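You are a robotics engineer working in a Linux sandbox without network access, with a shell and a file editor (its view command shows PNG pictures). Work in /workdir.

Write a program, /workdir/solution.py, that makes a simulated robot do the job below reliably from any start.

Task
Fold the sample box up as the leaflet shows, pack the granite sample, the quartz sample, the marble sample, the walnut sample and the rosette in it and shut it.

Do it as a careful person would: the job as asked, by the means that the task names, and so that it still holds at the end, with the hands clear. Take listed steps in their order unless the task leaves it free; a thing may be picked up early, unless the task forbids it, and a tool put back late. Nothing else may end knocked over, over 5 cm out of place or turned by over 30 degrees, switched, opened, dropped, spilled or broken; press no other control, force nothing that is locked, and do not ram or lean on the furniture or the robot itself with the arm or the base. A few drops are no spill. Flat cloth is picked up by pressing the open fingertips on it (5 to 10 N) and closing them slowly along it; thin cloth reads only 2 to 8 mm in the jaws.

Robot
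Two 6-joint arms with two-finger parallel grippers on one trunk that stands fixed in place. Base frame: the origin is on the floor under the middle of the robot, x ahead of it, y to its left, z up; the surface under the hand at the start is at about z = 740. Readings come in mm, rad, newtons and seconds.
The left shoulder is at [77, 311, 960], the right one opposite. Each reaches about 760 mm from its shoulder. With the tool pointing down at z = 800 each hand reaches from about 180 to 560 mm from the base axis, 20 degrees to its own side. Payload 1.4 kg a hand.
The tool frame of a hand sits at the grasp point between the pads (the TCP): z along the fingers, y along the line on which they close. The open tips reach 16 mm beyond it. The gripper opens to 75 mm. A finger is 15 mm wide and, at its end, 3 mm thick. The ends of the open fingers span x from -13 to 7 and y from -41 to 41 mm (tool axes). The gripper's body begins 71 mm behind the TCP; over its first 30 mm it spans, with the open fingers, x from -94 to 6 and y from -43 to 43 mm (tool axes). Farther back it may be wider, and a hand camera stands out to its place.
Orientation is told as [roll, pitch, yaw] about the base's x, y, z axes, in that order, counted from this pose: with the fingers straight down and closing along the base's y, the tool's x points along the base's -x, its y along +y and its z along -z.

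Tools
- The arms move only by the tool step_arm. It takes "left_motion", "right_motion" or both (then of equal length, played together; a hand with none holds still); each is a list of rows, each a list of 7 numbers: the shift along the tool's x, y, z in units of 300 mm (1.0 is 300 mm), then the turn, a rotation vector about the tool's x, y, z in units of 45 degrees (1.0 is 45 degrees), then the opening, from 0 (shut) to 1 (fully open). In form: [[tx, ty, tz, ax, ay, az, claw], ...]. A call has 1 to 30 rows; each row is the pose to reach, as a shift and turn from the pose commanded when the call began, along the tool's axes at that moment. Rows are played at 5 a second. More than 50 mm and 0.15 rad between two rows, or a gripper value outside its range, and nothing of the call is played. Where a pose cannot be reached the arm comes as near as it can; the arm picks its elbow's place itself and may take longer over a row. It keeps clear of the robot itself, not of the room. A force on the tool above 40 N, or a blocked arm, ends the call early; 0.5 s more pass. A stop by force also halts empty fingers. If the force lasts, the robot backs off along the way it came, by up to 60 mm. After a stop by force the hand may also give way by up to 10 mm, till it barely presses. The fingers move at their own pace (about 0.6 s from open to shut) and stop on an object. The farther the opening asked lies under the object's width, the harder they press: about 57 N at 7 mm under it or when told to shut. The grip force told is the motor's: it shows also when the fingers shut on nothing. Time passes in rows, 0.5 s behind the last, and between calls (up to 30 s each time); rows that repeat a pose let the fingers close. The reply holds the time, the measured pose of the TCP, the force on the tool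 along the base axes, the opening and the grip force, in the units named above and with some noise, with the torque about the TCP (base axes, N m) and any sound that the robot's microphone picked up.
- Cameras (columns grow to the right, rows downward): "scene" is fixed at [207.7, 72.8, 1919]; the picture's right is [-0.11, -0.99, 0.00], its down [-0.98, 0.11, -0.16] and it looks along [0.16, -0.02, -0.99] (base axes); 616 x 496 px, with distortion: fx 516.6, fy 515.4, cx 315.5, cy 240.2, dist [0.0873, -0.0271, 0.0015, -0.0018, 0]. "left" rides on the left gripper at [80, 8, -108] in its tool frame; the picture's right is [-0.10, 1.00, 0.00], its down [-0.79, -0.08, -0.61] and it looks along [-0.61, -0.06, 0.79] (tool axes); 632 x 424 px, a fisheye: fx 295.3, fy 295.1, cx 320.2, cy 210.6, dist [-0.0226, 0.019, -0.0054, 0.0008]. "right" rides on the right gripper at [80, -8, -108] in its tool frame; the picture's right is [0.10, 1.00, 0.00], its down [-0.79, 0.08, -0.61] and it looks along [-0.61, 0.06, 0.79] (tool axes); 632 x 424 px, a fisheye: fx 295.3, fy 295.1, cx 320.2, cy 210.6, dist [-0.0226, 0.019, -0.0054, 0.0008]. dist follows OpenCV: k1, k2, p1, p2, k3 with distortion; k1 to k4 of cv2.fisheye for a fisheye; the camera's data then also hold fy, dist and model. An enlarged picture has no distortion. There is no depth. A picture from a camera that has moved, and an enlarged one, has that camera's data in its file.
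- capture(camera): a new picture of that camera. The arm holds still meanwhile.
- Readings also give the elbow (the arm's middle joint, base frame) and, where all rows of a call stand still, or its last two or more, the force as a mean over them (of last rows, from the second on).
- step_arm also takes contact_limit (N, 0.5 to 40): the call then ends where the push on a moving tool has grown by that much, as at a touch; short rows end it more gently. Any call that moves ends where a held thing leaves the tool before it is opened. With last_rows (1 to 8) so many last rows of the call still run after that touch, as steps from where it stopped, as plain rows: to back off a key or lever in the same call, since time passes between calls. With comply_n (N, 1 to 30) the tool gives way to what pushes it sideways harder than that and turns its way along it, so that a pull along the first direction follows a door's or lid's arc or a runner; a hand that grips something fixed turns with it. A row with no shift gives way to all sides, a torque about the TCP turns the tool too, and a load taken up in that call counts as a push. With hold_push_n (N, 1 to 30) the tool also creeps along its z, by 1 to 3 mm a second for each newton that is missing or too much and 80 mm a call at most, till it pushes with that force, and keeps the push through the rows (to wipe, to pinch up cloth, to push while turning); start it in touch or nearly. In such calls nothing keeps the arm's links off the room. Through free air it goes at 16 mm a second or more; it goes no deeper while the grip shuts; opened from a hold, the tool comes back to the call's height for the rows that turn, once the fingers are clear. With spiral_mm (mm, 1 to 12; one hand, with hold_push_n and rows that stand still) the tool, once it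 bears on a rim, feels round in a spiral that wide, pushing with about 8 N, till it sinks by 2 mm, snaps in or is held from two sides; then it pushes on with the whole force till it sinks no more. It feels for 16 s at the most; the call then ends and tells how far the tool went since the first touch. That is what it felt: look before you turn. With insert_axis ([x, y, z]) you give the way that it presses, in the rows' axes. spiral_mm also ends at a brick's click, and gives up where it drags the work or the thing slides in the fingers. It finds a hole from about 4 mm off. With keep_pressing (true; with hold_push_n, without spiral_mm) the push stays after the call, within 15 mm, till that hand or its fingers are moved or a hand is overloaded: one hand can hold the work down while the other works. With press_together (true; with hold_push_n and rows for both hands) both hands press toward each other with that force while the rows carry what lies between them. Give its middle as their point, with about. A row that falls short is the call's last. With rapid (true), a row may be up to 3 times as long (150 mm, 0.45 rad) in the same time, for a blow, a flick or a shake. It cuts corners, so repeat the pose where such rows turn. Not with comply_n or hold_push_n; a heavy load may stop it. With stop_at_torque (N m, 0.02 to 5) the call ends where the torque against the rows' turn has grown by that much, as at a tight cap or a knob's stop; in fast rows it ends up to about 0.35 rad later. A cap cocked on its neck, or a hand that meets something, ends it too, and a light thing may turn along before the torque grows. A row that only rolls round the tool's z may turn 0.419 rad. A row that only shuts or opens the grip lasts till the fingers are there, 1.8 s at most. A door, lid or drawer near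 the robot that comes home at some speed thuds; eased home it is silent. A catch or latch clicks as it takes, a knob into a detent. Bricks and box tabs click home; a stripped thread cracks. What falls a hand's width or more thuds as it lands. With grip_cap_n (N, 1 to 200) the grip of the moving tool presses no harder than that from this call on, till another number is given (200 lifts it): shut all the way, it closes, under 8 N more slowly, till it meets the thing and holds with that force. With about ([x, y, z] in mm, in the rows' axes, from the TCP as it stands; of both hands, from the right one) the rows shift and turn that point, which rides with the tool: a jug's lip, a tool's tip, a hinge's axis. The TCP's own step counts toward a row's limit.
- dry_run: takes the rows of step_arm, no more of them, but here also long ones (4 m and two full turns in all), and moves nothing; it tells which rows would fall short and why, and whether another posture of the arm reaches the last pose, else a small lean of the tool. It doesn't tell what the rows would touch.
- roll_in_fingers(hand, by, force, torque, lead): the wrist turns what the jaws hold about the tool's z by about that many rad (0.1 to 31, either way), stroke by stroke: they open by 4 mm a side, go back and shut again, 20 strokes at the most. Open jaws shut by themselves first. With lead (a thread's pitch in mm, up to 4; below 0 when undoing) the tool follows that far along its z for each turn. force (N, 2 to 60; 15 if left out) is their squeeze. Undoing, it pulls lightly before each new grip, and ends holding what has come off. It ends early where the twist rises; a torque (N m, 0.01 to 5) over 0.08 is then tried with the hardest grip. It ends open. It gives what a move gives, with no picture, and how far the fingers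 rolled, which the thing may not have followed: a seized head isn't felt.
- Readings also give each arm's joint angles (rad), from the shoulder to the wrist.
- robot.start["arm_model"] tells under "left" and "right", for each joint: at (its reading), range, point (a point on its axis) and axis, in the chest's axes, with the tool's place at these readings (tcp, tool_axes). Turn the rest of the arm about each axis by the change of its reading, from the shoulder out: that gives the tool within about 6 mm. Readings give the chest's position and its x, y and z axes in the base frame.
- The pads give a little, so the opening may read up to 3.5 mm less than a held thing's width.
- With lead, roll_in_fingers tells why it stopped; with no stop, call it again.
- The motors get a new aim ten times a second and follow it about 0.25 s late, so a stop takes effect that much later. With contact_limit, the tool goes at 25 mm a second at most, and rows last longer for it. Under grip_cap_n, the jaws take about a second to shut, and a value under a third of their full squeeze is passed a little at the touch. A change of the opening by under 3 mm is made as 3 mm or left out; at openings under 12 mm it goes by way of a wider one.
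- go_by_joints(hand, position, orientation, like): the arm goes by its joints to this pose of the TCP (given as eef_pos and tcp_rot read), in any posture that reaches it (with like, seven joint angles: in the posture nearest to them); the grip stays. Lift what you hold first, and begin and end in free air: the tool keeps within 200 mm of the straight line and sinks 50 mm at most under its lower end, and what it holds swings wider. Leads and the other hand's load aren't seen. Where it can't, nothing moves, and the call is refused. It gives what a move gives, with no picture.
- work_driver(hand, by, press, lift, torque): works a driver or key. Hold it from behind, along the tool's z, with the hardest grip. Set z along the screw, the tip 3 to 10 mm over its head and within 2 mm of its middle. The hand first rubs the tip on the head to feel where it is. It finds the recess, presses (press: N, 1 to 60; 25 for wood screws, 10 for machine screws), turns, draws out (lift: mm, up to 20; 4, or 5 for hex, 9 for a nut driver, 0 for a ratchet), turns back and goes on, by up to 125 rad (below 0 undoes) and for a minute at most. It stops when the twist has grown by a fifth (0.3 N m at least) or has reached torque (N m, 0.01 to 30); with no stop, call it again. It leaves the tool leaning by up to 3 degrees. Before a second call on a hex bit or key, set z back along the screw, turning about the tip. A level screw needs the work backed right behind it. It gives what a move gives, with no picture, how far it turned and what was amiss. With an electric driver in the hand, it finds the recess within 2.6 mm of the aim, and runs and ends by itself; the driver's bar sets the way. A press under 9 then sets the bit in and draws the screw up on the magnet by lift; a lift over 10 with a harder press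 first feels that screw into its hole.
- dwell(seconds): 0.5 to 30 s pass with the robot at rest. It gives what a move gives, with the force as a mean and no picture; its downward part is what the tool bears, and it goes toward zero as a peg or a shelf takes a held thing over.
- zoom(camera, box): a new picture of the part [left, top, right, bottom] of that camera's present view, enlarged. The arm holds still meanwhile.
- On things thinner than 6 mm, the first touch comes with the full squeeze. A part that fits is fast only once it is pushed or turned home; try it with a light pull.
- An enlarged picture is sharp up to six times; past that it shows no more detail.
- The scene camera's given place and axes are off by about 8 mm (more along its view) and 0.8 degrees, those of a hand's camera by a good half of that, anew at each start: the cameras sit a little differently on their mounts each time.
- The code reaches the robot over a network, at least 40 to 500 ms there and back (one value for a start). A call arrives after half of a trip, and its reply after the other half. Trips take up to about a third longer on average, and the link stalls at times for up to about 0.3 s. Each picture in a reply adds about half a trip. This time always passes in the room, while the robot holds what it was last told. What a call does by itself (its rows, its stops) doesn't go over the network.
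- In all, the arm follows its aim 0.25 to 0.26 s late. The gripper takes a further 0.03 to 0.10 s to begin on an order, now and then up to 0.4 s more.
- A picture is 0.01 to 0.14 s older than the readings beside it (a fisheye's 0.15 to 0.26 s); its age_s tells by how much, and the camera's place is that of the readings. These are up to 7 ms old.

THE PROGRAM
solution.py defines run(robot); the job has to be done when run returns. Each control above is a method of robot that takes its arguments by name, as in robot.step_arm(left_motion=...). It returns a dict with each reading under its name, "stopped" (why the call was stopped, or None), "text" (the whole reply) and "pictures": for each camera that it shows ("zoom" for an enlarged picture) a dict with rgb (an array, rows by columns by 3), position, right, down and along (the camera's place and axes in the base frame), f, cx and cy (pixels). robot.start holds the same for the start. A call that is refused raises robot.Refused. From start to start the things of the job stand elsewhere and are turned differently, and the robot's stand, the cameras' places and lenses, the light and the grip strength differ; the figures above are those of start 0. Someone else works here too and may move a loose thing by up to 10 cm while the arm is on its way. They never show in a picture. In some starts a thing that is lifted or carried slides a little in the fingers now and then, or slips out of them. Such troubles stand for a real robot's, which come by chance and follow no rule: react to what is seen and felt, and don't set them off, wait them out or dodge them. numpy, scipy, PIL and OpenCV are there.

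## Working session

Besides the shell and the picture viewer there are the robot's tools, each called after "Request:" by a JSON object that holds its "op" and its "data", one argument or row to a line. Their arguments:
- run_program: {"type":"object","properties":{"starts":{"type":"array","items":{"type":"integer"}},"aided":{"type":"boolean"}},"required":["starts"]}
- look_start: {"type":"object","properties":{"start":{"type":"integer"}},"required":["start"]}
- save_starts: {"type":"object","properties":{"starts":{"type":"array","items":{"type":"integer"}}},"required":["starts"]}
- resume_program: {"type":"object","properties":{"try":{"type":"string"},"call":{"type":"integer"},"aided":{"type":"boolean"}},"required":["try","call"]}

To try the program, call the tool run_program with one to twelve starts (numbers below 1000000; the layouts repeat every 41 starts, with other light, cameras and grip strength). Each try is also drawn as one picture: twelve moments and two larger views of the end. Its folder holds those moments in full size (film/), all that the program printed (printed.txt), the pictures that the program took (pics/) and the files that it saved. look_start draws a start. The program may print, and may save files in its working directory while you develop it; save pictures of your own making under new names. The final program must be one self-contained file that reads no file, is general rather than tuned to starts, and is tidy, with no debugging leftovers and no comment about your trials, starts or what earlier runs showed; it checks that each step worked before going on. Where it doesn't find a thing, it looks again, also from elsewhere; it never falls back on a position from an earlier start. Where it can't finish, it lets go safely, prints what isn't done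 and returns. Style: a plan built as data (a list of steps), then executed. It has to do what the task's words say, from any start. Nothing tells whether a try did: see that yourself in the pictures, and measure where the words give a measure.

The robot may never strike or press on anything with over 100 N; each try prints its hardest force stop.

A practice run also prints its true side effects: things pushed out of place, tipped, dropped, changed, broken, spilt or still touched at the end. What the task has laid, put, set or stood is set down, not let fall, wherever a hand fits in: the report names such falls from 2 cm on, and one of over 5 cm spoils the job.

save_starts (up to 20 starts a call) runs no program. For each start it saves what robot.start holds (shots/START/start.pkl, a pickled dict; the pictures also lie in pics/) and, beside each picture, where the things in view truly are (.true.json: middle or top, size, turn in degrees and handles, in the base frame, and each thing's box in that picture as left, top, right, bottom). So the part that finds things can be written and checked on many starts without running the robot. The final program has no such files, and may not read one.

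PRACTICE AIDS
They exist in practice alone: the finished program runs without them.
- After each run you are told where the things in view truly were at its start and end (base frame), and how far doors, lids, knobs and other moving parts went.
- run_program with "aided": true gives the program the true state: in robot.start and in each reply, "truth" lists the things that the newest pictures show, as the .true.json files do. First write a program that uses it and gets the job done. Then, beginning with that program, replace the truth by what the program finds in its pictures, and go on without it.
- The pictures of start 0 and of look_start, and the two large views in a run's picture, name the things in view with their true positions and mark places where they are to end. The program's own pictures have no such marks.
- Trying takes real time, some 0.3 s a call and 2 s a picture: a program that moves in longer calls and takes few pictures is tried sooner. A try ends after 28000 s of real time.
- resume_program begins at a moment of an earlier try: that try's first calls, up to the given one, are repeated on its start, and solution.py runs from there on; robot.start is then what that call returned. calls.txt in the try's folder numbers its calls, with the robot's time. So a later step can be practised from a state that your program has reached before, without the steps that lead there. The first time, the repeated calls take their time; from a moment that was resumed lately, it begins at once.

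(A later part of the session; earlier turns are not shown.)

Request:
{"op": "run_program", "data": {
  "starts": [209,210,211,212,213,214,216,217,218,220,221,222],
  "aided": false
}}

```text
start 209: the program ran to its end; ended at 1559 s after 645 calls; force stops 0; side effects: none; picture: runs/118_start209/film.png
truly, at the start (base frame, mm): sample box middle [408.0, -227.0, 741.0], turned -147.0 degrees; granite sample middle [256.0, 56.0, 750.0], turned -170.0 degrees; sample box inside top [409.0, -229.0, 743.0], turned -147.0 degrees; quartz sample middle [356.0, 45.0, 750.0], turned -143.0 degrees; marble sample middle [527.0, 26.0, 750.0], turned 120.0 degrees; walnut sample middle [458.0, 123.0, 749.0], turned -152.0 degrees; rosette middle [636.0, 150.0, 750.0], turned -95.0 degrees; sample box wall top middle [333.0, -113.0, 741.0], turned to -0.0 degrees (shut 90.0, open 0.0); sample box front wall middle [349.0, -138.0, 741.0], turned to -0.0 degrees (shut 90.0, open 0.0); sample box inner wall middle [318.0, -90.0, 741.0], turned to -0.0 degrees (shut 90.0, open 0.0); sample box right front ear middle [247.0, -204.0, 741.0], turned to -0.0 degrees (shut 90.0, open 0.0); sample box right side middle [305.0, -294.0, 741.0], turned to 0.0 degrees (shut 90.0, open 0.0); sample box left front ear middle [451.0, -71.0, 741.0], turned to -0.0 degrees (shut 90.0, open 0.0); sample box left side middle [510.0, -160.0, 741.0], turned to 0.0 degrees (shut 90.0, open 0.0); sample box back wall middle [466.0, -317.0, 741.0], turned to -0.0 degrees (shut 90.0, open 0.0); sample box right back ear middle [364.0, -384.0, 741.0], turned to 0.0 degrees (shut 90.0, open 0.0)
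truly, at the end (base frame, mm): sample box middle [386.0, -57.0, 741.0], turned -139.0 degrees; sample box right lid wing middle [319.0, -120.0, 773.0], turned to 92.8 degrees (shut 90.0, open 0.0); sample box right side middle [312.0, -120.0, 767.0], turned to 89.5 degrees (shut 90.0, open 0.0)
truly, parts that move: sample box wall top turns from 90 (shut) to 0 (open) degrees: -0 at the start, -0.3 to 88.2 on the way, 88.1 at the end; sample box front wall turns from 90 (shut) to 0 (open) degrees: -0 at the start, -0.1 to 93.9 on the way, 89.4 at the end; sample box inner wall turns from 90 (shut) to 0 (open) degrees: -0 at the start, -0 to 123 on the way, 91.1 at the end; sample box right front ear turns from 90 (shut) to 0 (open) degrees: -0 at the start, -0 to 109.5 on the way, 89.6 at the end; sample box right side turns from 90 (shut) to 0 (open) degrees: 0 at the start, 0 to 122.2 on the way, 89.5 at the end; sample box left front ear turns from 90 (shut) to 0 (open) degrees: -0 at the start, -0 to 109.6 on the way, 89.6 at the end; sample box left side turns from 90 (shut) to 0 (open) degrees: 0 at the start, 0 to 123.3 on the way, 89.5 at the end; sample box back wall turns from 90 (shut) to 0 (open) degrees: -0 at the start, -1.2 to 93.4 on the way, 87.5 at the end
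76 s: fold the right side up
110 s: fold the right side up
131 s: fold the right side up
155 s: fold the left side up
176 s: fold the left side up
197 s: fold the left side up
224 s: crease the left side well
247 s: crease the inner wall
267 s: crease the inner wall
289 s: crease the inner wall
311 s: crease the inner wall
334 s: crease the right lid wing
354 s: crease the right lid wing
372 s: crease the right lid wing
394 s: crease the right lid wing
418 s: crease the right lid wing well
436 s: crease the left lid wing
479 s: crease the left lid wing
500 s: crease the left lid wing
528 s: crease the left lid wing well
552 s: crease the lid flap
573 s: crease the lid flap
592 s: crease the lid flap
620 s: fold the right front ear in
703 s: fold the left front ear in
786 s: fold the right back ear in
830 s: fold the left back ear in
911 s: lift the back wall
989 s: fold the back wall up
1027 s: fold the back wall up
1065 s: fold the front wall up
1136 s: roll the inner wall in
1288 s: pack the granite sample
1343 s: pack the quartz sample
1363 s: pack the marble sample
1372 s: pack the marble sample
1396 s: pack the walnut sample
1419 s: pack the rosette
1462 s: pack the rosette
1486 s: shut the lid
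The box is folded, packed and shut.

start 210: the program ran to its end; ended at 1764 s after 648 calls; force stops 1, the hardest at 40 N; side effects: none; picture: runs/118_start210/film.png
truly, at the start (base frame, mm): sample box middle [390.0, -84.0, 741.0], turned -159.0 degrees; granite sample middle [388.0, 289.0, 750.0], turned -128.0 degrees; sample box inside top [390.0, -85.0, 743.0], turned -159.0 degrees; quartz sample middle [313.0, 206.0, 750.0], turned 4.0 degrees; marble sample middle [395.0, 395.0, 750.0], turned 118.0 degrees; walnut sample middle [420.0, 172.0, 749.0], turned 88.0 degrees; rosette middle [540.0, 123.0, 750.0], turned 7.0 degrees; sample box right front ear middle [238.0, -26.0, 741.0], turned to -0.0 degrees (shut 90.0, open 0.0); sample box wall top middle [342.0, 44.0, 741.0], turned to -0.0 degrees (shut 90.0, open 0.0); sample box front wall middle [352.0, 17.0, 741.0], turned to -0.0 degrees (shut 90.0, open 0.0); sample box inner wall middle [332.0, 70.0, 741.0], turned to -0.0 degrees (shut 90.0, open 0.0); sample box right side middle [275.0, -126.0, 741.0], turned to 0.0 degrees (shut 90.0, open 0.0); sample box left front ear middle [466.0, 60.0, 741.0], turned to -0.0 degrees (shut 90.0, open 0.0); sample box right back ear middle [313.0, -226.0, 741.0], turned to 0.0 degrees (shut 90.0, open 0.0); sample box left side middle [504.0, -41.0, 741.0], turned to 0.0 degrees (shut 90.0, open 0.0); sample box back wall middle [427.0, -184.0, 741.0], turned to -0.0 degrees (shut 90.0, open 0.0)
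truly, at the end (base frame, mm): sample box middle [391.0, -20.0, 741.0], turned -131.0 degrees; sample box inside top [393.0, -21.0, 743.0], turned -131.0 degrees; sample box right side middle [329.0, -94.0, 767.0], turned to 89.5 degrees (shut 90.0, open 0.0); sample box right lid wing middle [335.0, -90.0, 770.0], turned to 96.3 degrees (shut 90.0, open 0.0)
truly, parts that move: sample box right front ear turns from 90 (shut) to 0 (open) degrees: -0 at the start, -0 to 109.6 on the way, 89.6 at the end; sample box wall top turns from 90 (shut) to 0 (open) degrees: -0 at the start, -0.4 to 87.4 on the way, 87.1 at the end; sample box front wall turns from 90 (shut) to 0 (open) degrees: -0 at the start, -0.2 to 92.4 on the way, 89.4 at the end; sample box inner wall turns from 90 (shut) to 0 (open) degrees: -0 at the start, -0 to 121.7 on the way, 92.1 at the end; sample box right side turns from 90 (shut) to 0 (open) degrees: 0 at the start, 0 to 121.1 on the way, 89.5 at the end; sample box left front ear turns from 90 (shut) to 0 (open) degrees: -0 at the start, -0 to 107.8 on the way, 89.6 at the end; sample box right back ear turns from 90 (shut) to 0 (open) degrees: 0 at the start, 0 to 126.9 on the way, 89.9 at the end; sample box left side turns from 90 (shut) to 0 (open) degrees: 0 at the start, 0 to 123.4 on the way, 89.5 at the end
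97 s: fold the right side up
136 s: fold the right side up
159 s: fold the right side up
190 s: fold the left side up
235 s: fold the left side up
259 s: fold the left side up
290 s: crease the left side well
315 s: crease the inner wall
363 s: crease the inner wall
387 s: crease the inner wall
417 s: crease the right lid wing
440 s: crease the right lid wing
459 s: crease the right lid wing
489 s: crease the right lid wing well
515 s: crease the right lid wing well
538 s: crease the left lid wing
580 s: crease the left lid wing
604 s: crease the left lid wing
634 s: crease the left lid wing well
657 s: crease the lid flap
680 s: crease the lid flap
703 s: crease the lid flap
733 s: fold the right front ear in
822 s: fold the left front ear in
919 s: fold the right back ear in
977 s: fold the left back ear in
1077 s: lift the back wall
1123 s: fold the back wall up
1198 s: fold the back wall up
1242 s: fold the front wall up
1320 s: roll the inner wall in
1492 s: pack the granite sample
1559 s: pack the quartz sample
1583 s: pack the marble sample
1609 s: pack the walnut sample
1643 s: pack the rosette
1671 s: shut the lid
The box is folded, packed and shut.

start 211: the program ran to its end; ended at 2792 s after 1184 calls; force stops 2, the hardest at 84 N; side effects: none; picture: runs/118_start211/film.png
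truly, at the start (base frame, mm): sample box middle [432.0, -182.0, 741.0], turned 155.0 degrees; granite sample middle [696.0, 92.0, 750.0], turned 169.0 degrees; sample box inside top [431.0, -183.0, 743.0], turned 155.0 degrees; quartz sample middle [636.0, -21.0, 750.0], turned 99.0 degrees; marble sample middle [330.0, 72.0, 750.0], turned -67.0 degrees; walnut sample middle [394.0, 158.0, 749.0], turned -174.0 degrees; rosette middle [513.0, 120.0, 750.0], turned -152.0 degrees; sample box right side middle [321.0, -130.0, 741.0], turned to 0.0 degrees (shut 90.0, open 0.0); sample box right back ear middle [276.0, -227.0, 741.0], turned to 0.0 degrees (shut 90.0, open 0.0); sample box right front ear middle [367.0, -33.0, 741.0], turned to -0.0 degrees (shut 90.0, open 0.0); sample box back wall middle [387.0, -279.0, 741.0], turned to -0.0 degrees (shut 90.0, open 0.0); sample box front wall middle [477.0, -84.0, 741.0], turned to -0.0 degrees (shut 90.0, open 0.0); sample box right lid wing middle [241.0, -327.0, 741.0], turned to 0.0 degrees (shut 90.0, open 0.0); sample box wall top middle [490.0, -58.0, 741.0], turned to -0.0 degrees (shut 90.0, open 0.0); sample box inner wall middle [502.0, -33.0, 741.0], turned to -0.0 degrees (shut 90.0, open 0.0); sample box lid middle [344.0, -371.0, 741.0], turned to 0.0 degrees (shut 90.0, open 0.0)
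truly, at the end (base frame, mm): sample box middle [397.0, -36.0, 741.0], turned -130.0 degrees; sample box inside top [398.0, -37.0, 743.0], turned -130.0 degrees; quartz sample middle [636.0, -21.0, 750.0], turned 99.0 degrees; sample box right side middle [335.0, -111.0, 767.0], turned to 89.5 degrees (shut 90.0, open 0.0); sample box right lid wing middle [342.0, -108.0, 770.0], turned to 95.6 degrees (shut 90.0, open 0.0)
truly, parts that move: sample box right side turns from 90 (shut) to 0 (open) degrees: 0 at the start, 0 to 121.9 on the way, 89.5 at the end; sample box right back ear turns from 90 (shut) to 0 (open) degrees: 0 at the start, 0 to 127.3 on the way, 89.6 at the end; sample box right front ear turns from 90 (shut) to 0 (open) degrees: -0 at the start, -0 to 112.8 on the way, 89.6 at the end; sample box back wall turns from 90 (shut) to 0 (open) degrees: -0 at the start, -1.2 to 91.6 on the way, 89.4 at the end; sample box front wall turns from 90 (shut) to 0 (open) degrees: -0 at the start, -0.1 to 93.3 on the way, 89.4 at the end; sample box right lid wing turns from 90 (shut) to 0 (open) degrees: 0 at the start, 0 to 163.5 on the way, 95.6 at the end; sample box wall top turns from 90 (shut) to 0 (open) degrees: -0 at the start, -0.2 to 89.8 on the way, 89 at the end; sample box inner wall turns from 90 (shut) to 0 (open) degrees: -0 at the start, -0 to 122.4 on the way, 90.2 at the end
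85 s: fold the right side up
117 s: fold the right side up
135 s: fold the right side up
152 s: fold the right side up
171 s: fold the right side up
190 s: fold the right side up
207 s: fold the right side up
224 s: fold the right side up
241 s: fold the right side up
270 s: fold the left side up
287 s: fold the left side up
306 s: fold the left side up
341 s: fold the left side up
358 s: fold the left side up
382 s: fold the left side up
399 s: fold the left side up
422 s: crease the inner wall
465 s: crease the inner wall
480 s: crease the inner wall
496 s: crease the inner wall
518 s: crease the right lid wing
535 s: crease the right lid wing
552 s: crease the right lid wing
575 s: crease the right lid wing
592 s: crease the right lid wing
621 s: crease the right lid wing well
646 s: crease the right lid wing well
668 s: crease the left lid wing
707 s: crease the left lid wing
724 s: crease the left lid wing
748 s: crease the left lid wing well
769 s: crease the left lid wing well
790 s: crease the lid flap
806 s: crease the lid flap
822 s: crease the lid flap
853 s: crease the lid flap
874 s: crease the lid flap
901 s: fold the right front ear in
990 s: fold the left front ear in
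1065 s: fold the right back ear in
1107 s: fold the left back ear in
1190 s: lift the back wall
1268 s: fold the back wall up
1318 s: fold the front wall up
1404 s: roll the inner wall in
1651 s: roll the inner wall in
1896 s: roll the inner wall in
2195 s: roll the inner wall in
2333 s: pack the granite sample
2424 s: pack the granite sample
2446 s: pack the granite sample
2471 s: pack the quartz sample
2491 s: pack the quartz sample
2506 s: pack the quartz sample
2518 s: pack the quartz sample
2528 s: pack the quartz sample
2537 s: pack the quartz sample
2546 s: pack the quartz sample
2556 s: pack the quartz sample
2564 s: pack the quartz sample
2575 s: pack the quartz sample
2584 s: pack the quartz sample
2594 s: pack the quartz sample
2603 s: pack the marble sample
2628 s: pack the walnut sample
2684 s: pack the rosette
2707 s: shut the lid
Not done: pack the quartz sample.

start 212: the program ran to its end; ended at 1696 s after 715 calls; force stops 0; side effects: none; picture: runs/118_start212/film.png
truly, at the start (base frame, mm): sample box middle [407.0, -121.0, 741.0], turned 157.0 degrees; granite sample middle [675.0, 168.0, 750.0], turned 51.0 degrees; sample box inside top [407.0, -123.0, 743.0], turned 157.0 degrees; quartz sample middle [394.0, 331.0, 750.0], turned 54.0 degrees; marble sample middle [491.0, 172.0, 750.0], turned -72.0 degrees; walnut sample middle [356.0, 180.0, 749.0], turned -76.0 degrees; rosette middle [589.0, 259.0, 750.0], turned 55.0 degrees; sample box right side middle [295.0, -74.0, 741.0], turned to 0.0 degrees (shut 90.0, open 0.0); sample box right front ear middle [337.0, 25.0, 741.0], turned to -0.0 degrees (shut 90.0, open 0.0); sample box right back ear middle [253.0, -172.0, 741.0], turned to 0.0 degrees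 (shut 90.0, open 0.0); sample box front wall middle [449.0, -22.0, 741.0], turned to -0.0 degrees (shut 90.0, open 0.0); sample box back wall middle [366.0, -220.0, 741.0], turned to -0.0 degrees (shut 90.0, open 0.0); sample box wall top middle [460.0, 4.0, 741.0], turned to -0.0 degrees (shut 90.0, open 0.0); sample box inner wall middle [471.0, 30.0, 741.0], turned to -0.0 degrees (shut 90.0, open 0.0); sample box right lid wing middle [222.0, -274.0, 741.0], turned to 0.0 degrees (shut 90.0, open 0.0); sample box lid middle [326.0, -314.0, 741.0], turned to -0.0 degrees (shut 90.0, open 0.0)
truly, at the end (base frame, mm): sample box middle [375.0, -23.0, 741.0], turned -139.0 degrees; sample box inside top [376.0, -24.0, 743.0], turned -139.0 degrees; sample box right lid wing middle [309.0, -87.0, 771.0], turned to 91.6 degrees (shut 90.0, open 0.0); sample box right side middle [303.0, -87.0, 767.0], turned to 89.6 degrees (shut 90.0, open 0.0)
truly, parts that move: sample box right side turns from 90 (shut) to 0 (open) degrees: 0 at the start, 0 to 118.6 on the way, 89.6 at the end; sample box right front ear turns from 90 (shut) to 0 (open) degrees: -0 at the start, -0 to 110.1 on the way, 89.6 at the end; sample box right back ear turns from 90 (shut) to 0 (open) degrees: 0 at the start, 0 to 126.7 on the way, 89.4 at the end; sample box front wall turns from 90 (shut) to 0 (open) degrees: -0 at the start, -0.6 to 91.7 on the way, 89.4 at the end; sample box back wall turns from 90 (shut) to 0 (open) degrees: -0 at the start, -0.4 to 91.2 on the way, 87.6 at the end; sample box wall top turns from 90 (shut) to 0 (open) degrees: -0 at the start, -0.4 to 89.6 on the way, 89 at the end; sample box inner wall turns from 90 (shut) to 0 (open) degrees: -0 at the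 start, -0 to 122.8 on the way, 90.2 at the end; sample box right lid wing turns from 90 (shut) to 0 (open) degrees: 0 at the start, 0 to 158.1 on the way, 91.6 at the end
76 s: fold the right side up
109 s: fold the right side up
130 s: fold the right side up
150 s: fold the right side up
178 s: fold the left side up
200 s: fold the left side up
222 s: fold the left side up
245 s: fold the left side up
266 s: fold the left side up
293 s: crease the inner wall
331 s: crease the inner wall
351 s: crease the inner wall
369 s: crease the inner wall
396 s: crease the right lid wing
417 s: crease the right lid wing
434 s: crease the right lid wing
457 s: crease the right lid wing well
476 s: crease the left lid wing
520 s: crease the left lid wing
544 s: crease the left lid wing
567 s: crease the left lid wing
598 s: crease the left lid wing well
620 s: crease the lid flap
640 s: crease the lid flap
659 s: crease the lid flap
686 s: fold the right front ear in
772 s: fold the left front ear in
864 s: fold the right back ear in
908 s: fold the left back ear in
996 s: lift the back wall
1077 s: lift the back wall
1116 s: fold the back wall up
1156 s: fold the front wall up
1228 s: roll the inner wall in
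1409 s: pack the granite sample
1455 s: pack the granite sample
1480 s: pack the quartz sample
1503 s: pack the marble sample
1516 s: pack the marble sample
1518 s: pack the marble sample
1536 s: pack the marble sample
1569 s: pack the walnut sample
1592 s: pack the rosette
1615 s: shut the lid
The box is folded, packed and shut.

start 213: the program ran to its end; ended at 1847 s after 734 calls; force stops 0; side effects: none; picture: runs/118_start213/film.png
truly, at the start (base frame, mm): sample box middle [458.0, -267.0, 741.0], turned 34.0 degrees; granite sample middle [680.0, 74.0, 750.0], turned -76.0 degrees; sample box inside top [457.0, -265.0, 743.0], turned 34.0 degrees; quartz sample middle [584.0, 332.0, 750.0], turned -178.0 degrees; marble sample middle [521.0, 247.0, 750.0], turned -135.0 degrees; walnut sample middle [548.0, 152.0, 749.0], turned 41.0 degrees; rosette middle [664.0, 216.0, 750.0], turned 138.0 degrees; sample box lid flap middle [288.0, -11.0, 741.0], turned to 0.0 degrees (shut 90.0, open 0.0); sample box left lid wing middle [247.0, -151.0, 741.0], turned to 0.0 degrees (shut 90.0, open 0.0); sample box lid middle [342.0, -92.0, 741.0], turned to -0.0 degrees (shut 90.0, open 0.0); sample box back wall middle [398.0, -177.0, 741.0], turned to -0.0 degrees (shut 90.0, open 0.0); sample box left back ear middle [297.0, -245.0, 741.0], turned to 0.0 degrees (shut 90.0, open 0.0); sample box right lid wing middle [433.0, -28.0, 741.0], turned to 0.0 degrees (shut 90.0, open 0.0); sample box right back ear middle [500.0, -110.0, 741.0], turned to 0.0 degrees (shut 90.0, open 0.0); sample box left side middle [356.0, -334.0, 741.0], turned to 0.0 degrees (shut 90.0, open 0.0); sample box right side middle [559.0, -199.0, 741.0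], turned to -0.0 degrees (shut 90.0, open 0.0)
truly, at the end (base frame, mm): sample box middle [422.0, -5.0, 741.0], turned -138.0 degrees
truly, parts that move: sample box lid flap turns from 90 (shut) to 0 (open) degrees: 0 at the start, 0 to 122.4 on the way, 85.5 at the end; sample box left lid wing turns from 90 (shut) to 0 (open) degrees: 0 at the start, 0 to 165 on the way, 96.2 at the end; sample box lid turns from 90 (shut) to 0 (open) degrees: -0 at the start, -5.6 to 94.2 on the way, 94.2 at the end; sample box back wall turns from 90 (shut) to 0 (open) degrees: -0 at the start, -0.8 to 92.1 on the way, 87.7 at the end; sample box left back ear turns from 90 (shut) to 0 (open) degrees: 0 at the start, 0 to 126.5 on the way, 89.5 at the end; sample box right lid wing turns from 90 (shut) to 0 (open) degrees: 0 at the start, 0 to 163.9 on the way, 96.4 at the end; sample box right back ear turns from 90 (shut) to 0 (open) degrees: 0 at the start, 0 to 126.6 on the way, 89.4 at the end; sample box left side turns from 90 (shut) to 0 (open) degrees: 0 at the start, 0 to 121.5 on the way, 89.6 at the end
84 s: fold the left side up
121 s: fold the left side up
143 s: fold the left side up
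168 s: fold the right side up
216 s: fold the right side up
240 s: fold the right side up
269 s: crease the inner wall
315 s: crease the inner wall
333 s: crease the inner wall
350 s: crease the inner wall
372 s: crease the left lid wing
401 s: crease the left lid wing
427 s: crease the left lid wing
453 s: crease the left lid wing well
477 s: crease the left lid wing well
503 s: crease the right lid wing
545 s: crease the right lid wing
568 s: crease the right lid wing
587 s: crease the right lid wing
612 s: crease the right lid wing well
638 s: crease the right lid wing well
660 s: crease the lid flap
683 s: crease the lid flap
705 s: crease the lid flap
729 s: fold the left front ear in
826 s: fold the right front ear in
868 s: fold the left back ear in
947 s: fold the right back ear in
992 s: lift the back wall
1081 s: fold the back wall up
1158 s: fold the front wall up
1209 s: roll the inner wall in
1414 s: pack the granite sample
1462 s: pack the granite sample
1486 s: pack the quartz sample
1513 s: pack the marble sample
1529 s: pack the marble sample
1556 s: pack the marble sample
1589 s: pack the walnut sample
1603 s: pack the walnut sample
1630 s: pack the rosette
1675 s: pack the rosette
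1701 s: shut the lid
1750 s: shut the lid
The box is folded, packed and shut.

start 214: the program ran to its end; ended at 1632 s after 620 calls; force stops 0; side effects: none; picture: runs/118_start214/film.png
truly, at the start (base frame, mm): sample box middle [357.0, -31.0, 741.0], turned -155.0 degrees; granite sample middle [262.0, 183.0, 750.0], turned 80.0 degrees; sample box inside top [358.0, -33.0, 743.0], turned -155.0 degrees; quartz sample middle [399.0, 219.0, 750.0], turned 22.0 degrees; marble sample middle [347.0, 367.0, 750.0], turned 152.0 degrees; walnut sample middle [439.0, 335.0, 749.0], turned -127.0 degrees; rosette middle [549.0, 338.0, 750.0], turned -27.0 degrees; sample box front wall middle [312.0, 66.0, 741.0], turned to -0.0 degrees (shut 90.0, open 0.0); sample box right front ear middle [201.0, 16.0, 741.0], turned to -0.0 degrees (shut 90.0, open 0.0); sample box wall top middle [300.0, 92.0, 741.0], turned to -0.0 degrees (shut 90.0, open 0.0); sample box inner wall middle [288.0, 118.0, 741.0], turned to -0.0 degrees (shut 90.0, open 0.0); sample box right side middle [246.0, -82.0, 741.0], turned to 0.0 degrees (shut 90.0, open 0.0); sample box left front ear middle [423.0, 117.0, 741.0], turned to -0.0 degrees (shut 90.0, open 0.0); sample box left side middle [468.0, 19.0, 741.0], turned to 0.0 degrees (shut 90.0, open 0.0); sample box back wall middle [402.0, -129.0, 741.0], turned to -0.0 degrees (shut 90.0, open 0.0); sample box right back ear middle [290.0, -179.0, 741.0], turned to 0.0 degrees (shut 90.0, open 0.0)
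truly, at the end (base frame, mm): sample box middle [392.0, -17.0, 741.0], turned -144.0 degrees
truly, parts that move: sample box front wall turns from 90 (shut) to 0 (open) degrees: -0 at the start, -0.2 to 96.2 on the way, 89.4 at the end; sample box right front ear turns from 90 (shut) to 0 (open) degrees: -0 at the start, -0 to 110.4 on the way, 89.6 at the end; sample box wall top turns from 90 (shut) to 0 (open) degrees: -0 at the start, -0.4 to 90.8 on the way, 89.9 at the end; sample box inner wall turns from 90 (shut) to 0 (open) degrees: -0 at the start, -0 to 124.3 on the way, 89.3 at the end; sample box right side turns from 90 (shut) to 0 (open) degrees: 0 at the start, 0 to 122 on the way, 89.6 at the end; sample box left front ear turns from 90 (shut) to 0 (open) degrees: -0 at the start, -0 to 110.4 on the way, 89.6 at the end; sample box left side turns from 90 (shut) to 0 (open) degrees: 0 at the start, 0 to 123.6 on the way, 89.6 at the end; sample box back wall turns from 90 (shut) to 0 (open) degrees: -0 at the start, -0.1 to 91.2 on the way, 87.6 at the end
91 s: fold the left side up
131 s: fold the left side up
150 s: fold the left side up
174 s: fold the right side up
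200 s: fold the right side up
223 s: fold the right side up
270 s: crease the inner wall
293 s: crease the inner wall
316 s: crease the inner wall
338 s: crease the inner wall
367 s: crease the left lid wing
413 s: crease the left lid wing
436 s: crease the left lid wing
466 s: crease the left lid wing well
487 s: crease the right lid wing
509 s: crease the right lid wing
532 s: crease the right lid wing
561 s: crease the right lid wing well
583 s: crease the lid flap
606 s: crease the lid flap
628 s: crease the lid flap
653 s: fold the left front ear in
744 s: fold the right front ear in
839 s: fold the left back ear in
886 s: fold the right back ear in
982 s: lift the back wall
1052 s: fold the back wall up
1094 s: fold the front wall up
1185 s: roll the inner wall in
1372 s: pack the granite sample
1443 s: pack the quartz sample
1468 s: pack the marble sample
1495 s: pack the walnut sample
1527 s: pack the rosette
1552 s: shut the lid
The box is folded, packed and shut.

start 216: the program ran to its end; ended at 707 s after 331 calls; force stops 0; side effects: none; picture: runs/118_start216/film.png
truly, at the start (base frame, mm): sample box middle [461.0, -12.0, 741.0], turned -154.0 degrees; granite sample middle [390.0, 219.0, 750.0], turned -120.0 degrees; sample box inside top [462.0, -13.0, 743.0], turned -154.0 degrees; quartz sample middle [424.0, 382.0, 750.0], turned -66.0 degrees; marble sample middle [672.0, 187.0, 750.0], turned -5.0 degrees; walnut sample middle [504.0, 261.0, 749.0], turned 28.0 degrees; rosette middle [628.0, 321.0, 750.0], turned -157.0 degrees; sample box right front ear middle [304.0, 31.0, 741.0], turned to -0.0 degrees (shut 90.0, open 0.0); sample box right side middle [351.0, -66.0, 741.0], turned to 0.0 degrees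 (shut 90.0, open 0.0); sample box front wall middle [414.0, 84.0, 741.0], turned to -0.0 degrees (shut 90.0, open 0.0); sample box wall top middle [401.0, 110.0, 741.0], turned to -0.0 degrees (shut 90.0, open 0.0); sample box inner wall middle [388.0, 136.0, 741.0], turned to -0.0 degrees (shut 90.0, open 0.0); sample box right back ear middle [399.0, -161.0, 741.0], turned to 0.0 degrees (shut 90.0, open 0.0); sample box back wall middle [508.0, -108.0, 741.0], turned to -0.0 degrees (shut 90.0, open 0.0); sample box left front ear middle [523.0, 138.0, 741.0], turned to -0.0 degrees (shut 90.0, open 0.0); sample box left side middle [571.0, 42.0, 741.0], turned to 0.0 degrees (shut 90.0, open 0.0)
truly, at the end (base frame, mm): sample box middle [400.0, -329.0, 742.0], turned -168.0 degrees; granite sample middle [390.0, 219.0, 750.0], turned -120.0 degrees; sample box inside top [401.0, -331.0, 743.0], turned -168.0 degrees; quartz sample middle [424.0, 382.0, 750.0], turned -66.0 degrees; marble sample middle [672.0, 187.0, 750.0], turned -5.0 degrees; walnut sample middle [504.0, 261.0, 749.0], turned 28.0 degrees; rosette middle [628.0, 321.0, 750.0], turned -157.0 degrees; sample box right back ear middle [320.0, -456.0, 766.0], turned to 0.0 degrees (shut 90.0, open 0.0); sample box right side middle [298.0, -351.0, 766.0], turned to 70.9 degrees (shut 90.0, open 0.0); sample box right lid wing middle [336.0, -560.0, 742.0], turned to 0.0 degrees (shut 90.0, open 0.0); sample box back wall middle [423.0, -434.0, 742.0], turned to -0.0 degrees (shut 90.0, open 0.0); sample box right front ear middle [275.0, -246.0, 766.0], turned to 0.1 degrees (shut 90.0, open 0.0); sample box lid middle [444.0, -534.0, 741.0], turned to 0.0 degrees (shut 90.0, open 0.0);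 sample box lid flap middle [465.0, -629.0, 742.0], turned to 0.1 degrees (shut 90.0, open 0.0); sample box left back ear middle [526.0, -412.0, 766.0], turned to 0.2 degrees (shut 90.0, open 0.0); sample box front wall middle [378.0, -224.0, 742.0], turned to 0.5 degrees (shut 90.0, open 0.0)
truly, parts that move: sample box right front ear turns from 90 (shut) to 0 (open) degrees: -0 at the start, -0 to 0.2 on the way, 0.1 at the end; sample box right side turns from 90 (shut) to 0 (open) degrees: 0 at the start, 0 to 123 on the way, 70.9 at the end; sample box front wall turns from 90 (shut) to 0 (open) degrees: -0 at the start, -0.3 to 0.9 on the way, 0.5 at the end; sample box wall top turns from 90 (shut) to 0 (open) degrees: -0 at the start, -0.2 to 12 on the way, 2.4 at the end; sample box inner wall turns from 90 (shut) to 0 (open) degrees: -0 at the start, -0 to 111.3 on the way, 63.7 at the end; sample box right back ear turns from 90 (shut) to 0 (open) degrees: 0 at the start, 0 to 0 on the way, 0 at the end; sample box back wall turns from 90 (shut) to 0 (open) degrees: -0 at the start, -0.7 to 0.1 on the way, -0 at the end; sample box left front ear turns from 90 (shut) to 0 (open) degrees: -0 at the start, -0 to 0.1 on the way, 0 at the end
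81 s: fold the right side up
121 s: fold the right side up
139 s: fold the right side up
161 s: fold the right side up
183 s: fold the right side up
208 s: fold the left side up
252 s: fold the left side up
274 s: fold the left side up
296 s: fold the left side up
319 s: crease the right side well
370 s: crease the inner wall
391 s: crease the inner wall
411 s: crease the inner wall
439 s: crease the right lid wing
459 s: crease the right lid wing
481 s: crease the right lid wing
502 s: crease the right lid wing
523 s: crease the right lid wing
544 s: crease the right lid wing
566 s: crease the right lid wing
587 s: crease the right lid wing
609 s: crease the right lid wing
636 s: crease the right lid wing
658 s: crease the right lid wing
679 s: crease the right lid wing
Not done: crease the right lid wing; crease the right lid wing well; crease the left lid wing; crease the left lid wing well; crease the lid flap; fold the right front ear in; fold the left front ear in; fold the right back ear in; fold the left back ear in; lift the back wall; fold the back wall up; fold the front wall up; roll the inner wall in; press the tabs home; pack the granite sample; pack the quartz sample; pack the marble sample; pack the walnut sample; pack the rosette; shut the lid.

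start 217: the program ran to its end; ended at 1658 s after 706 calls; force stops 0; side effects: none; picture: runs/118_start217/film.png
truly, at the start (base frame, mm): sample box middle [370.0, -249.0, 741.0], turned 164.0 degrees; granite sample middle [266.0, 6.0, 750.0], turned 5.0 degrees; sample box inside top [369.0, -250.0, 743.0], turned 164.0 degrees; quartz sample middle [569.0, 26.0, 750.0], turned 160.0 degrees; marble sample middle [482.0, 54.0, 750.0], turned 22.0 degrees; walnut sample middle [337.0, 224.0, 749.0], turned -16.0 degrees; rosette middle [469.0, 168.0, 750.0], turned -139.0 degrees; sample box right front ear middle [283.0, -111.0, 741.0], turned to -0.0 degrees (shut 90.0, open 0.0); sample box right side middle [252.0, -214.0, 741.0], turned to 0.0 degrees (shut 90.0, open 0.0); sample box inner wall middle [416.0, -91.0, 741.0], turned to -0.0 degrees (shut 90.0, open 0.0); sample box front wall middle [400.0, -146.0, 741.0], turned to -0.0 degrees (shut 90.0, open 0.0); sample box wall top middle [408.0, -118.0, 741.0], turned to -0.0 degrees (shut 90.0, open 0.0); sample box right back ear middle [223.0, -317.0, 741.0], turned to 0.0 degrees (shut 90.0, open 0.0); sample box back wall middle [340.0, -352.0, 741.0], turned to -0.0 degrees (shut 90.0, open 0.0); sample box left front ear middle [517.0, -180.0, 741.0], turned to -0.0 degrees (shut 90.0, open 0.0); sample box left side middle [487.0, -283.0, 741.0], turned to 0.0 degrees (shut 90.0, open 0.0)
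truly, at the end (base frame, mm): sample box middle [386.0, -40.0, 741.0], turned -141.0 degrees; sample box right lid wing middle [317.0, -101.0, 772.0], turned to 91.7 degrees (shut 90.0, open 0.0); sample box right side middle [311.0, -101.0, 767.0], turned to 89.9 degrees (shut 90.0, open 0.0)
truly, parts that move: sample box right front ear turns from 90 (shut) to 0 (open) degrees: -0 at the start, -0 to 108.6 on the way, 89.6 at the end; sample box right side turns from 90 (shut) to 0 (open) degrees: 0 at the start, 0 to 122.7 on the way, 89.9 at the end; sample box inner wall turns from 90 (shut) to 0 (open) degrees: -0 at the start, -0 to 125.1 on the way, 92.2 at the end; sample box front wall turns from 90 (shut) to 0 (open) degrees: -0 at the start, -0.2 to 91.7 on the way, 89.4 at the end; sample box wall top turns from 90 (shut) to 0 (open) degrees: -0 at the start, -0.9 to 87.1 on the way, 87 at the end; sample box right back ear turns from 90 (shut) to 0 (open) degrees: 0 at the start, 0 to 126.5 on the way, 89.5 at the end; sample box back wall turns from 90 (shut) to 0 (open) degrees: -0 at the start, -0.7 to 91.8 on the way, 87.6 at the end; sample box left front ear turns from 90 (shut) to 0 (open) degrees: -0 at the start, -0 to 111 on the way, 89.6 at the end
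76 s: fold the left side up
112 s: fold the left side up
148 s: fold the left side up
179 s: fold the left side up
207 s: fold the right side up
229 s: fold the right side up
249 s: fold the right side up
288 s: crease the inner wall
308 s: crease the inner wall
328 s: crease the inner wall
348 s: crease the inner wall
376 s: crease the left lid wing
414 s: crease the left lid wing
435 s: crease the left lid wing
462 s: crease the left lid wing well
484 s: crease the right lid wing
504 s: crease the right lid wing
525 s: crease the right lid wing
553 s: crease the right lid wing well
572 s: crease the lid flap
593 s: crease the lid flap
614 s: crease the lid flap
636 s: fold the left front ear in
708 s: fold the right front ear in
796 s: fold the left back ear in
839 s: fold the right back ear in
920 s: lift the back wall
972 s: fold the back wall up
1010 s: fold the back wall up
1049 s: fold the front wall up
1123 s: roll the inner wall in
1348 s: pack the granite sample
1411 s: pack the quartz sample
1464 s: pack the marble sample
1474 s: pack the marble sample
1498 s: pack the walnut sample
1520 s: pack the rosette
1523 s: pack the rosette
1541 s: pack the rosette
1565 s: shut the lid
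The box is folded, packed and shut.

start 218: the program ran to its end; ended at 1583 s after 620 calls; force stops 0; side effects: none; picture: runs/118_start218/film.png
truly, at the start (base frame, mm): sample box middle [484.0, -233.0, 741.0], turned 170.0 degrees; granite sample middle [312.0, 162.0, 750.0], turned -137.0 degrees; sample box inside top [484.0, -235.0, 743.0], turned 170.0 degrees; quartz sample middle [566.0, 75.0, 750.0], turned 114.0 degrees; marble sample middle [448.0, 254.0, 750.0], turned -96.0 degrees; walnut sample middle [415.0, 69.0, 749.0], turned -77.0 degrees; rosette middle [669.0, 82.0, 750.0], turned 95.0 degrees; sample box right front ear middle [383.0, -106.0, 741.0], turned to -0.0 degrees (shut 90.0, open 0.0); sample box right side middle [364.0, -211.0, 741.0], turned to 0.0 degrees (shut 90.0, open 0.0); sample box right back ear middle [345.0, -317.0, 741.0], turned to 0.0 degrees (shut 90.0, open 0.0); sample box front wall middle [503.0, -127.0, 741.0], turned to -0.0 degrees (shut 90.0, open 0.0); sample box wall top middle [508.0, -99.0, 741.0], turned to -0.0 degrees (shut 90.0, open 0.0); sample box inner wall middle [513.0, -71.0, 741.0], turned to -0.0 degrees (shut 90.0, open 0.0); sample box back wall middle [465.0, -338.0, 741.0], turned to -0.0 degrees (shut 90.0, open 0.0); sample box right lid wing middle [337.0, -423.0, 741.0], turned to 0.0 degrees (shut 90.0, open 0.0); sample box left front ear middle [623.0, -148.0, 741.0], turned to -0.0 degrees (shut 90.0, open 0.0)
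truly, at the end (base frame, mm): sample box inside top [380.0, -37.0, 743.0], turned -136.0 degrees; sample box right lid wing middle [316.0, -103.0, 771.0], turned to 90.9 degrees (shut 90.0, open 0.0); sample box right side middle [310.0, -104.0, 767.0], turned to 89.6 degrees (shut 90.0, open 0.0)
truly, parts that move: sample box right front ear turns from 90 (shut) to 0 (open) degrees: -0 at the start, -0 to 107.6 on the way, 89.6 at the end; sample box right side turns from 90 (shut) to 0 (open) degrees: 0 at the start, 0 to 121.9 on the way, 89.6 at the end; sample box right back ear turns from 90 (shut) to 0 (open) degrees: 0 at the start, 0 to 127.2 on the way, 89.4 at the end; sample box front wall turns from 90 (shut) to 0 (open) degrees: -0 at the start, -0.2 to 93.5 on the way, 89.4 at the end; sample box wall top turns from 90 (shut) to 0 (open) degrees: -0 at the start, -0.7 to 88.2 on the way, 88.1 at the end; sample box inner wall turns from 90 (shut) to 0 (open) degrees: -0 at the start, -0 to 121.4 on the way, 91.1 at the end; sample box back wall turns from 90 (shut) to 0 (open) degrees: -0 at the start, -0.1 to 91.7 on the way, 87.6 at the end; sample box right lid wing turns from 90 (shut) to 0 (open) degrees: 0 at the start, 0 to 156 on the way, 90.9 at the end
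86 s: fold the right side up
121 s: fold the right side up
143 s: fold the right side up
167 s: fold the left side up
208 s: fold the left side up
225 s: fold the left side up
250 s: crease the inner wall
273 s: crease the inner wall
291 s: crease the inner wall
316 s: crease the right lid wing
334 s: crease the right lid wing
352 s: crease the right lid wing
378 s: crease the right lid wing well
399 s: crease the left lid wing
436 s: crease the left lid wing
454 s: crease the left lid wing
486 s: crease the left lid wing well
509 s: crease the lid flap
531 s: crease the lid flap
550 s: crease the lid flap
573 s: fold the right front ear in
673 s: fold the left front ear in
761 s: fold the right back ear in
805 s: fold the left back ear in
905 s: lift the back wall
992 s: fold the back wall up
1034 s: fold the front wall up
1116 s: roll the inner wall in
1307 s: pack the granite sample
1370 s: pack the quartz sample
1394 s: pack the marble sample
1420 s: pack the walnut sample
1442 s: pack the rosette
1481 s: pack the rosette
1504 s: shut the lid
The box is folded, packed and shut.

start 220: the program ran to its end; ended at 2027 s after 848 calls; force stops 0; side effects: none; picture: runs/118_start220/film.png
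truly, at the start (base frame, mm): sample box middle [429.0, -228.0, 741.0], turned -169.0 degrees; granite sample middle [458.0, 93.0, 750.0], turned -88.0 degrees; sample box inside top [429.0, -229.0, 743.0], turned -169.0 degrees; quartz sample middle [350.0, 123.0, 750.0], turned 89.0 degrees; marble sample middle [255.0, 24.0, 750.0], turned 25.0 degrees; walnut sample middle [245.0, -66.0, 749.0], turned 45.0 degrees; rosette middle [364.0, 26.0, 750.0], turned 40.0 degrees; sample box right side middle [309.0, -251.0, 741.0], turned to 0.0 degrees (shut 90.0, open 0.0); sample box right front ear middle [289.0, -145.0, 741.0], turned to -0.0 degrees (shut 90.0, open 0.0); sample box front wall middle [409.0, -122.0, 741.0], turned to -0.0 degrees (shut 90.0, open 0.0); sample box wall top middle [403.0, -94.0, 741.0], turned to -0.0 degrees (shut 90.0, open 0.0); sample box inner wall middle [398.0, -66.0, 741.0], turned to -0.0 degrees (shut 90.0, open 0.0); sample box right back ear middle [329.0, -356.0, 741.0], turned to 0.0 degrees (shut 90.0, open 0.0); sample box back wall middle [449.0, -333.0, 741.0], turned to -0.0 degrees (shut 90.0, open 0.0); sample box left side middle [549.0, -205.0, 741.0], turned to 0.0 degrees (shut 90.0, open 0.0); sample box left front ear middle [529.0, -99.0, 741.0], turned to -0.0 degrees (shut 90.0, open 0.0)
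truly, at the end (base frame, mm): sample box inside top [367.0, -168.0, 743.0], turned -128.0 degrees; sample box right side middle [306.0, -243.0, 767.0], turned to 89.5 degrees (shut 90.0, open 0.0); sample box right lid wing middle [312.0, -241.0, 769.0], turned to 91.2 degrees (shut 90.0, open 0.0); sample box lid middle [370.0, -170.0, 789.0], turned to 92.7 degrees (shut 90.0, open 0.0); sample box back wall middle [430.0, -217.0, 767.0], turned to 89.8 degrees (shut 90.0, open 0.0); sample box wall top middle [304.0, -119.0, 793.0], turned to 88.3 degrees (shut 90.0, open 0.0); sample box lid flap middle [309.0, -123.0, 765.0], turned to 87.5 degrees (shut 90.0, open 0.0); sample box front wall middle [301.0, -117.0, 767.0], turned to 89.4 degrees (shut 90.0, open 0.0)
truly, parts that move: sample box right side turns from 90 (shut) to 0 (open) degrees: 0 at the start, 0 to 121.9 on the way, 89.5 at the end; sample box right front ear turns from 90 (shut) to 0 (open) degrees: -0 at the start, -0 to 109.4 on the way, 89.6 at the end; sample box front wall turns from 90 (shut) to 0 (open) degrees: -0 at the start, -1.2 to 93.8 on the way, 89.4 at the end; sample box wall top turns from 90 (shut) to 0 (open) degrees: -0 at the start, -3.1 to 88.9 on the way, 88.3 at the end; sample box inner wall turns from 90 (shut) to 0 (open) degrees: -0 at the start, -0 to 124.8 on the way, 90.9 at the end; sample box right back ear turns from 90 (shut) to 0 (open) degrees: 0 at the start, 0 to 126.9 on the way, 89.6 at the end; sample box back wall turns from 90 (shut) to 0 (open) degrees: -0 at the start, -0.8 to 94.1 on the way, 89.8 at the end; sample box left side turns from 90 (shut) to 0 (open) degrees: 0 at the start, 0 to 122.3 on the way, 89.5 at the end
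75 s: fold the right side up
112 s: fold the right side up
133 s: fold the right side up
162 s: fold the left side up
200 s: fold the left side up
220 s: fold the left side up
241 s: fold the left side up
261 s: fold the left side up
290 s: crease the inner wall
329 s: crease the inner wall
349 s: crease the inner wall
369 s: crease the inner wall
396 s: crease the right lid wing
416 s: crease the right lid wing
435 s: crease the right lid wing
462 s: crease the right lid wing well
483 s: crease the left lid wing
521 s: crease the left lid wing
541 s: crease the left lid wing
569 s: crease the left lid wing well
590 s: crease the lid flap
610 s: crease the lid flap
630 s: crease the lid flap
652 s: fold the right front ear in
721 s: fold the left front ear in
796 s: fold the right back ear in
876 s: fold the left back ear in
949 s: lift the back wall
1033 s: lift the back wall
1110 s: fold the back wall up
1153 s: fold the front wall up
1222 s: roll the inner wall in
1478 s: roll the inner wall in
1635 s: pack the granite sample
1688 s: pack the granite sample
1689 s: pack the granite sample
1734 s: pack the granite sample
1778 s: pack the quartz sample
1842 s: pack the marble sample
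1850 s: pack the marble sample
1873 s: pack the walnut sample
1913 s: pack the walnut sample
1933 s: pack the rosette
1952 s: shut the lid
The box is folded, packed and shut.

start 221: the program ran to its end; ended at 1580 s after 653 calls; force stops 2, the hardest at 40 N; side effects: none; picture: runs/118_start221/film.png
truly, at the start (base frame, mm): sample box middle [364.0, -126.0, 741.0], turned 155.0 degrees; granite sample middle [389.0, 233.0, 750.0], turned 155.0 degrees; sample box inside top [363.0, -127.0, 743.0], turned 155.0 degrees; quartz sample middle [323.0, 143.0, 750.0], turned 86.0 degrees; marble sample middle [588.0, 98.0, 750.0], turned -112.0 degrees; walnut sample middle [539.0, 207.0, 749.0], turned -125.0 degrees; rosette middle [559.0, 359.0, 750.0], turned 47.0 degrees; sample box right side middle [253.0, -75.0, 741.0], turned to 0.0 degrees (shut 90.0, open 0.0); sample box right front ear middle [298.0, 23.0, 741.0], turned to -0.0 degrees (shut 90.0, open 0.0); sample box front wall middle [409.0, -28.0, 741.0], turned to -0.0 degrees (shut 90.0, open 0.0); sample box right back ear middle [209.0, -172.0, 741.0], turned to 0.0 degrees (shut 90.0, open 0.0); sample box wall top middle [421.0, -2.0, 741.0], turned to -0.0 degrees (shut 90.0, open 0.0); sample box inner wall middle [433.0, 24.0, 741.0], turned to -0.0 degrees (shut 90.0, open 0.0); sample box back wall middle [319.0, -223.0, 741.0], turned to -0.0 degrees (shut 90.0, open 0.0); sample box left side middle [475.0, -177.0, 741.0], turned to 0.0 degrees (shut 90.0, open 0.0); sample box right lid wing middle [174.0, -273.0, 741.0], turned to 0.0 degrees (shut 90.0, open 0.0)
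truly, at the end (base frame, mm): sample box middle [338.0, -59.0, 741.0], turned -146.0 degrees; granite sample middle [405.0, -52.0, 753.0], turned 124.0 degrees; sample box inside top [339.0, -61.0, 743.0], turned -146.0 degrees; quartz sample middle [309.0, -119.0, 753.0], turned 33.0 degrees; marble sample middle [356.0, -86.0, 753.0], turned -146.0 degrees; walnut sample middle [354.0, -10.0, 752.0], turned 34.0 degrees; rosette middle [285.0, -57.0, 753.0], turned 34.0 degrees; sample box right back ear middle [325.0, -162.0, 767.0], turned to 89.5 degrees (shut 90.0, open 0.0); sample box right lid wing middle [264.0, -114.0, 769.0], turned to 92.4 degrees (shut 90.0, open 0.0); sample box right side middle [257.0, -113.0, 767.0], turned to 89.6 degrees (shut 90.0, open 0.0); sample box back wall middle [384.0, -127.0, 767.0], turned to 88.2 degrees (shut 90.0, open 0.0)
truly, parts that move: sample box right side turns from 90 (shut) to 0 (open) degrees: 0 at the start, 0 to 122 on the way, 89.6 at the end; sample box right front ear turns from 90 (shut) to 0 (open) degrees: -0 at the start, -0 to 109 on the way, 89.6 at the end; sample box front wall turns from 90 (shut) to 0 (open) degrees: -0 at the start, -0.5 to 93.7 on the way, 89.4 at the end; sample box right back ear turns from 90 (shut) to 0 (open) degrees: 0 at the start, 0 to 126.8 on the way, 89.5 at the end; sample box wall top turns from 90 (shut) to 0 (open) degrees: -0 at the start, -0.8 to 89.2 on the way, 89.1 at the end; sample box inner wall turns from 90 (shut) to 0 (open) degrees: -0 at the start, -0 to 123.9 on the way, 90.1 at the end; sample box back wall turns from 90 (shut) to 0 (open) degrees: -0 at the start, -0.2 to 90.3 on the way, 88.2 at the end; sample box left side turns from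 90 (shut) to 0 (open) degrees: 0 at the start, 0 to 123.4 on the way, 89.6 at the end
78 s: fold the right side up
112 s: fold the right side up
132 s: fold the right side up
161 s: fold the left side up
182 s: fold the left side up
204 s: fold the left side up
226 s: fold the left side up
247 s: fold the left side up
270 s: crease the inner wall
295 s: crease the inner wall
315 s: crease the inner wall
331 s: crease the inner wall
357 s: crease the right lid wing
399 s: crease the right lid wing
421 s: crease the right lid wing
436 s: crease the right lid wing
460 s: crease the right lid wing well
480 s: crease the left lid wing
500 s: crease the left lid wing
520 s: crease the left lid wing
543 s: crease the left lid wing well
565 s: crease the lid flap
584 s: crease the lid flap
604 s: crease the lid flap
630 s: fold the right front ear in
717 s: fold the left front ear in
803 s: fold the right back ear in
863 s: fold the left back ear in
954 s: lift the back wall
1022 s: fold the back wall up
1107 s: fold the front wall up
1140 s: roll the inner wall in
1330 s: pack the granite sample
1388 s: pack the quartz sample
1407 s: pack the marble sample
1431 s: pack the marble sample
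1461 s: pack the walnut sample
1488 s: pack the rosette
1511 s: shut the lid
The box is folded, packed and shut.

start 222: the program ran to its end; ended at 2095 s after 794 calls; force stops 0; side effects: none; picture: runs/118_start222/film.png
truly, at the start (base frame, mm): sample box middle [512.0, -198.0, 741.0], turned 165.0 degrees; granite sample middle [662.0, 128.0, 750.0], turned 103.0 degrees; sample box inside top [511.0, -199.0, 743.0], turned 165.0 degrees; quartz sample middle [392.0, 66.0, 750.0], turned 74.0 degrees; marble sample middle [531.0, 42.0, 750.0], turned 15.0 degrees; walnut sample middle [472.0, 189.0, 749.0], turned -102.0 degrees; rosette middle [561.0, 147.0, 750.0], turned 7.0 degrees; sample box right side middle [394.0, -165.0, 741.0], turned to 0.0 degrees (shut 90.0, open 0.0); sample box right back ear middle [366.0, -268.0, 741.0], turned to 0.0 degrees (shut 90.0, open 0.0); sample box right front ear middle [422.0, -62.0, 741.0], turned to -0.0 degrees (shut 90.0, open 0.0); sample box right lid wing middle [348.0, -373.0, 741.0], turned to 0.0 degrees (shut 90.0, open 0.0); sample box back wall middle [483.0, -301.0, 741.0], turned to -0.0 degrees (shut 90.0, open 0.0); sample box front wall middle [540.0, -94.0, 741.0], turned to -0.0 degrees (shut 90.0, open 0.0); sample box wall top middle [548.0, -66.0, 741.0], turned to -0.0 degrees (shut 90.0, open 0.0); sample box inner wall middle [555.0, -39.0, 741.0], turned to -0.0 degrees (shut 90.0, open 0.0); sample box lid middle [456.0, -400.0, 741.0], turned to 0.0 degrees (shut 90.0, open 0.0)
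truly, at the end (base frame, mm): sample box middle [405.0, -11.0, 741.0], turned -129.0 degrees; sample box inside top [406.0, -12.0, 743.0], turned -129.0 degrees; sample box right side middle [344.0, -86.0, 767.0], turned to 89.6 degrees (shut 90.0, open 0.0)
truly, parts that move: sample box right side turns from 90 (shut) to 0 (open) degrees: 0 at the start, 0 to 123 on the way, 89.6 at the end; sample box right back ear turns from 90 (shut) to 0 (open) degrees: 0 at the start, 0 to 126.8 on the way, 89.4 at the end; sample box right front ear turns from 90 (shut) to 0 (open) degrees: -0 at the start, -0 to 107.5 on the way, 89.6 at the end; sample box right lid wing turns from 90 (shut) to 0 (open) degrees: 0 at the start, 0 to 155 on the way, 90 at the end; sample box back wall turns from 90 (shut) to 0 (open) degrees: -0 at the start, -1.1 to 91.3 on the way, 87.6 at the end; sample box front wall turns from 90 (shut) to 0 (open) degrees: -0 at the start, -0.3 to 91.9 on the way, 89.4 at the end; sample box wall top turns from 90 (shut) to 0 (open) degrees: -0 at the start, -0.3 to 88.9 on the way, 88.6 at the end; sample box inner wall turns from 90 (shut) to 0 (open) degrees: -0 at the start, -0 to 124.5 on the way, 90.6 at the end
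95 s: fold the right side up
128 s: fold the right side up
148 s: fold the right side up
176 s: fold the left side up
220 s: fold the left side up
240 s: fold the left side up
261 s: fold the left side up
282 s: fold the left side up
301 s: fold the left side up
321 s: fold the left side up
354 s: crease the right side well
380 s: crease the inner wall
420 s: crease the inner wall
439 s: crease the inner wall
469 s: crease the right lid wing
488 s: crease the right lid wing
508 s: crease the right lid wing
533 s: crease the right lid wing well
555 s: crease the left lid wing
594 s: crease the left lid wing
614 s: crease the left lid wing
633 s: crease the left lid wing
664 s: crease the left lid wing
693 s: crease the left lid wing well
718 s: crease the lid flap
737 s: crease the lid flap
756 s: crease the lid flap
787 s: fold the right front ear in
883 s: fold the left front ear in
967 s: fold the right back ear in
1013 s: fold the left back ear in
1105 s: lift the back wall
1188 s: fold the back wall up
1272 s: fold the front wall up
1364 s: roll the inner wall in
1653 s: press the tabs home
1703 s: pack the granite sample
1763 s: pack the granite sample
1785 s: pack the granite sample
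1797 s: pack the granite sample
1808 s: pack the granite sample
1820 s: pack the granite sample
1832 s: pack the granite sample
1844 s: pack the granite sample
1856 s: pack the granite sample
1881 s: pack the quartz sample
1934 s: pack the marble sample
1957 s: pack the walnut sample
1985 s: pack the rosette
2008 s: shut the lid
The box is folded, packed and shut.
```

```bash
cd /workdir; ls runs/118_start221 runs/118_start221/film; grep -n "force on the tool\|passed" runs/118_start211/calls.txt | head; head -c 600 runs/118_start211/calls.txt
```

```text
runs/118_start221:
calls.txt
film
film.png
pics
printed.txt
solution.py

runs/118_start221/film:
00_0s.png
01_38s.png
02_111s.png
03_167s.png
04_232s.png
05_366s.png
06_512s.png
07_793s.png
08_946s.png
09_1106s.png
10_1364s.png
11_1580s.png
1 1.9 s step_arm
2 3.4 s step_arm
3 4.5 s dwell
4 4.7 s capture
5 6.7 s step_arm
6 7.8 s dwell
7 8.1 s capture
8 10.6 s step_arm
9 12.7 s step_arm
10 13.8 s dwell
11 14.0 s capture
12 16.6 s step_arm
13 17.7 s dwell
14 17.9 s capture
15 21.1 s step_arm
16 22.2 s dwell
17 22.3 s capture
18 24.3 s step_arm
19 25.5 s dwell
20 25.6 s capture
21 27.4 s step_arm
22 28.6 s dwell
23 28.7 s capture
24 31.4 s step_arm
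25 32.5 s dwell
26 32.7 s capture
27 34.7 s step_arm
28 35.8 s dwell
29 36.0 s capture
30 39.6 s step_arm
31 40.7 s dwell
32 40.8 s capture
33 42.8 s step_arm
34 44.0 s dwell
35 44.2 s cap
```

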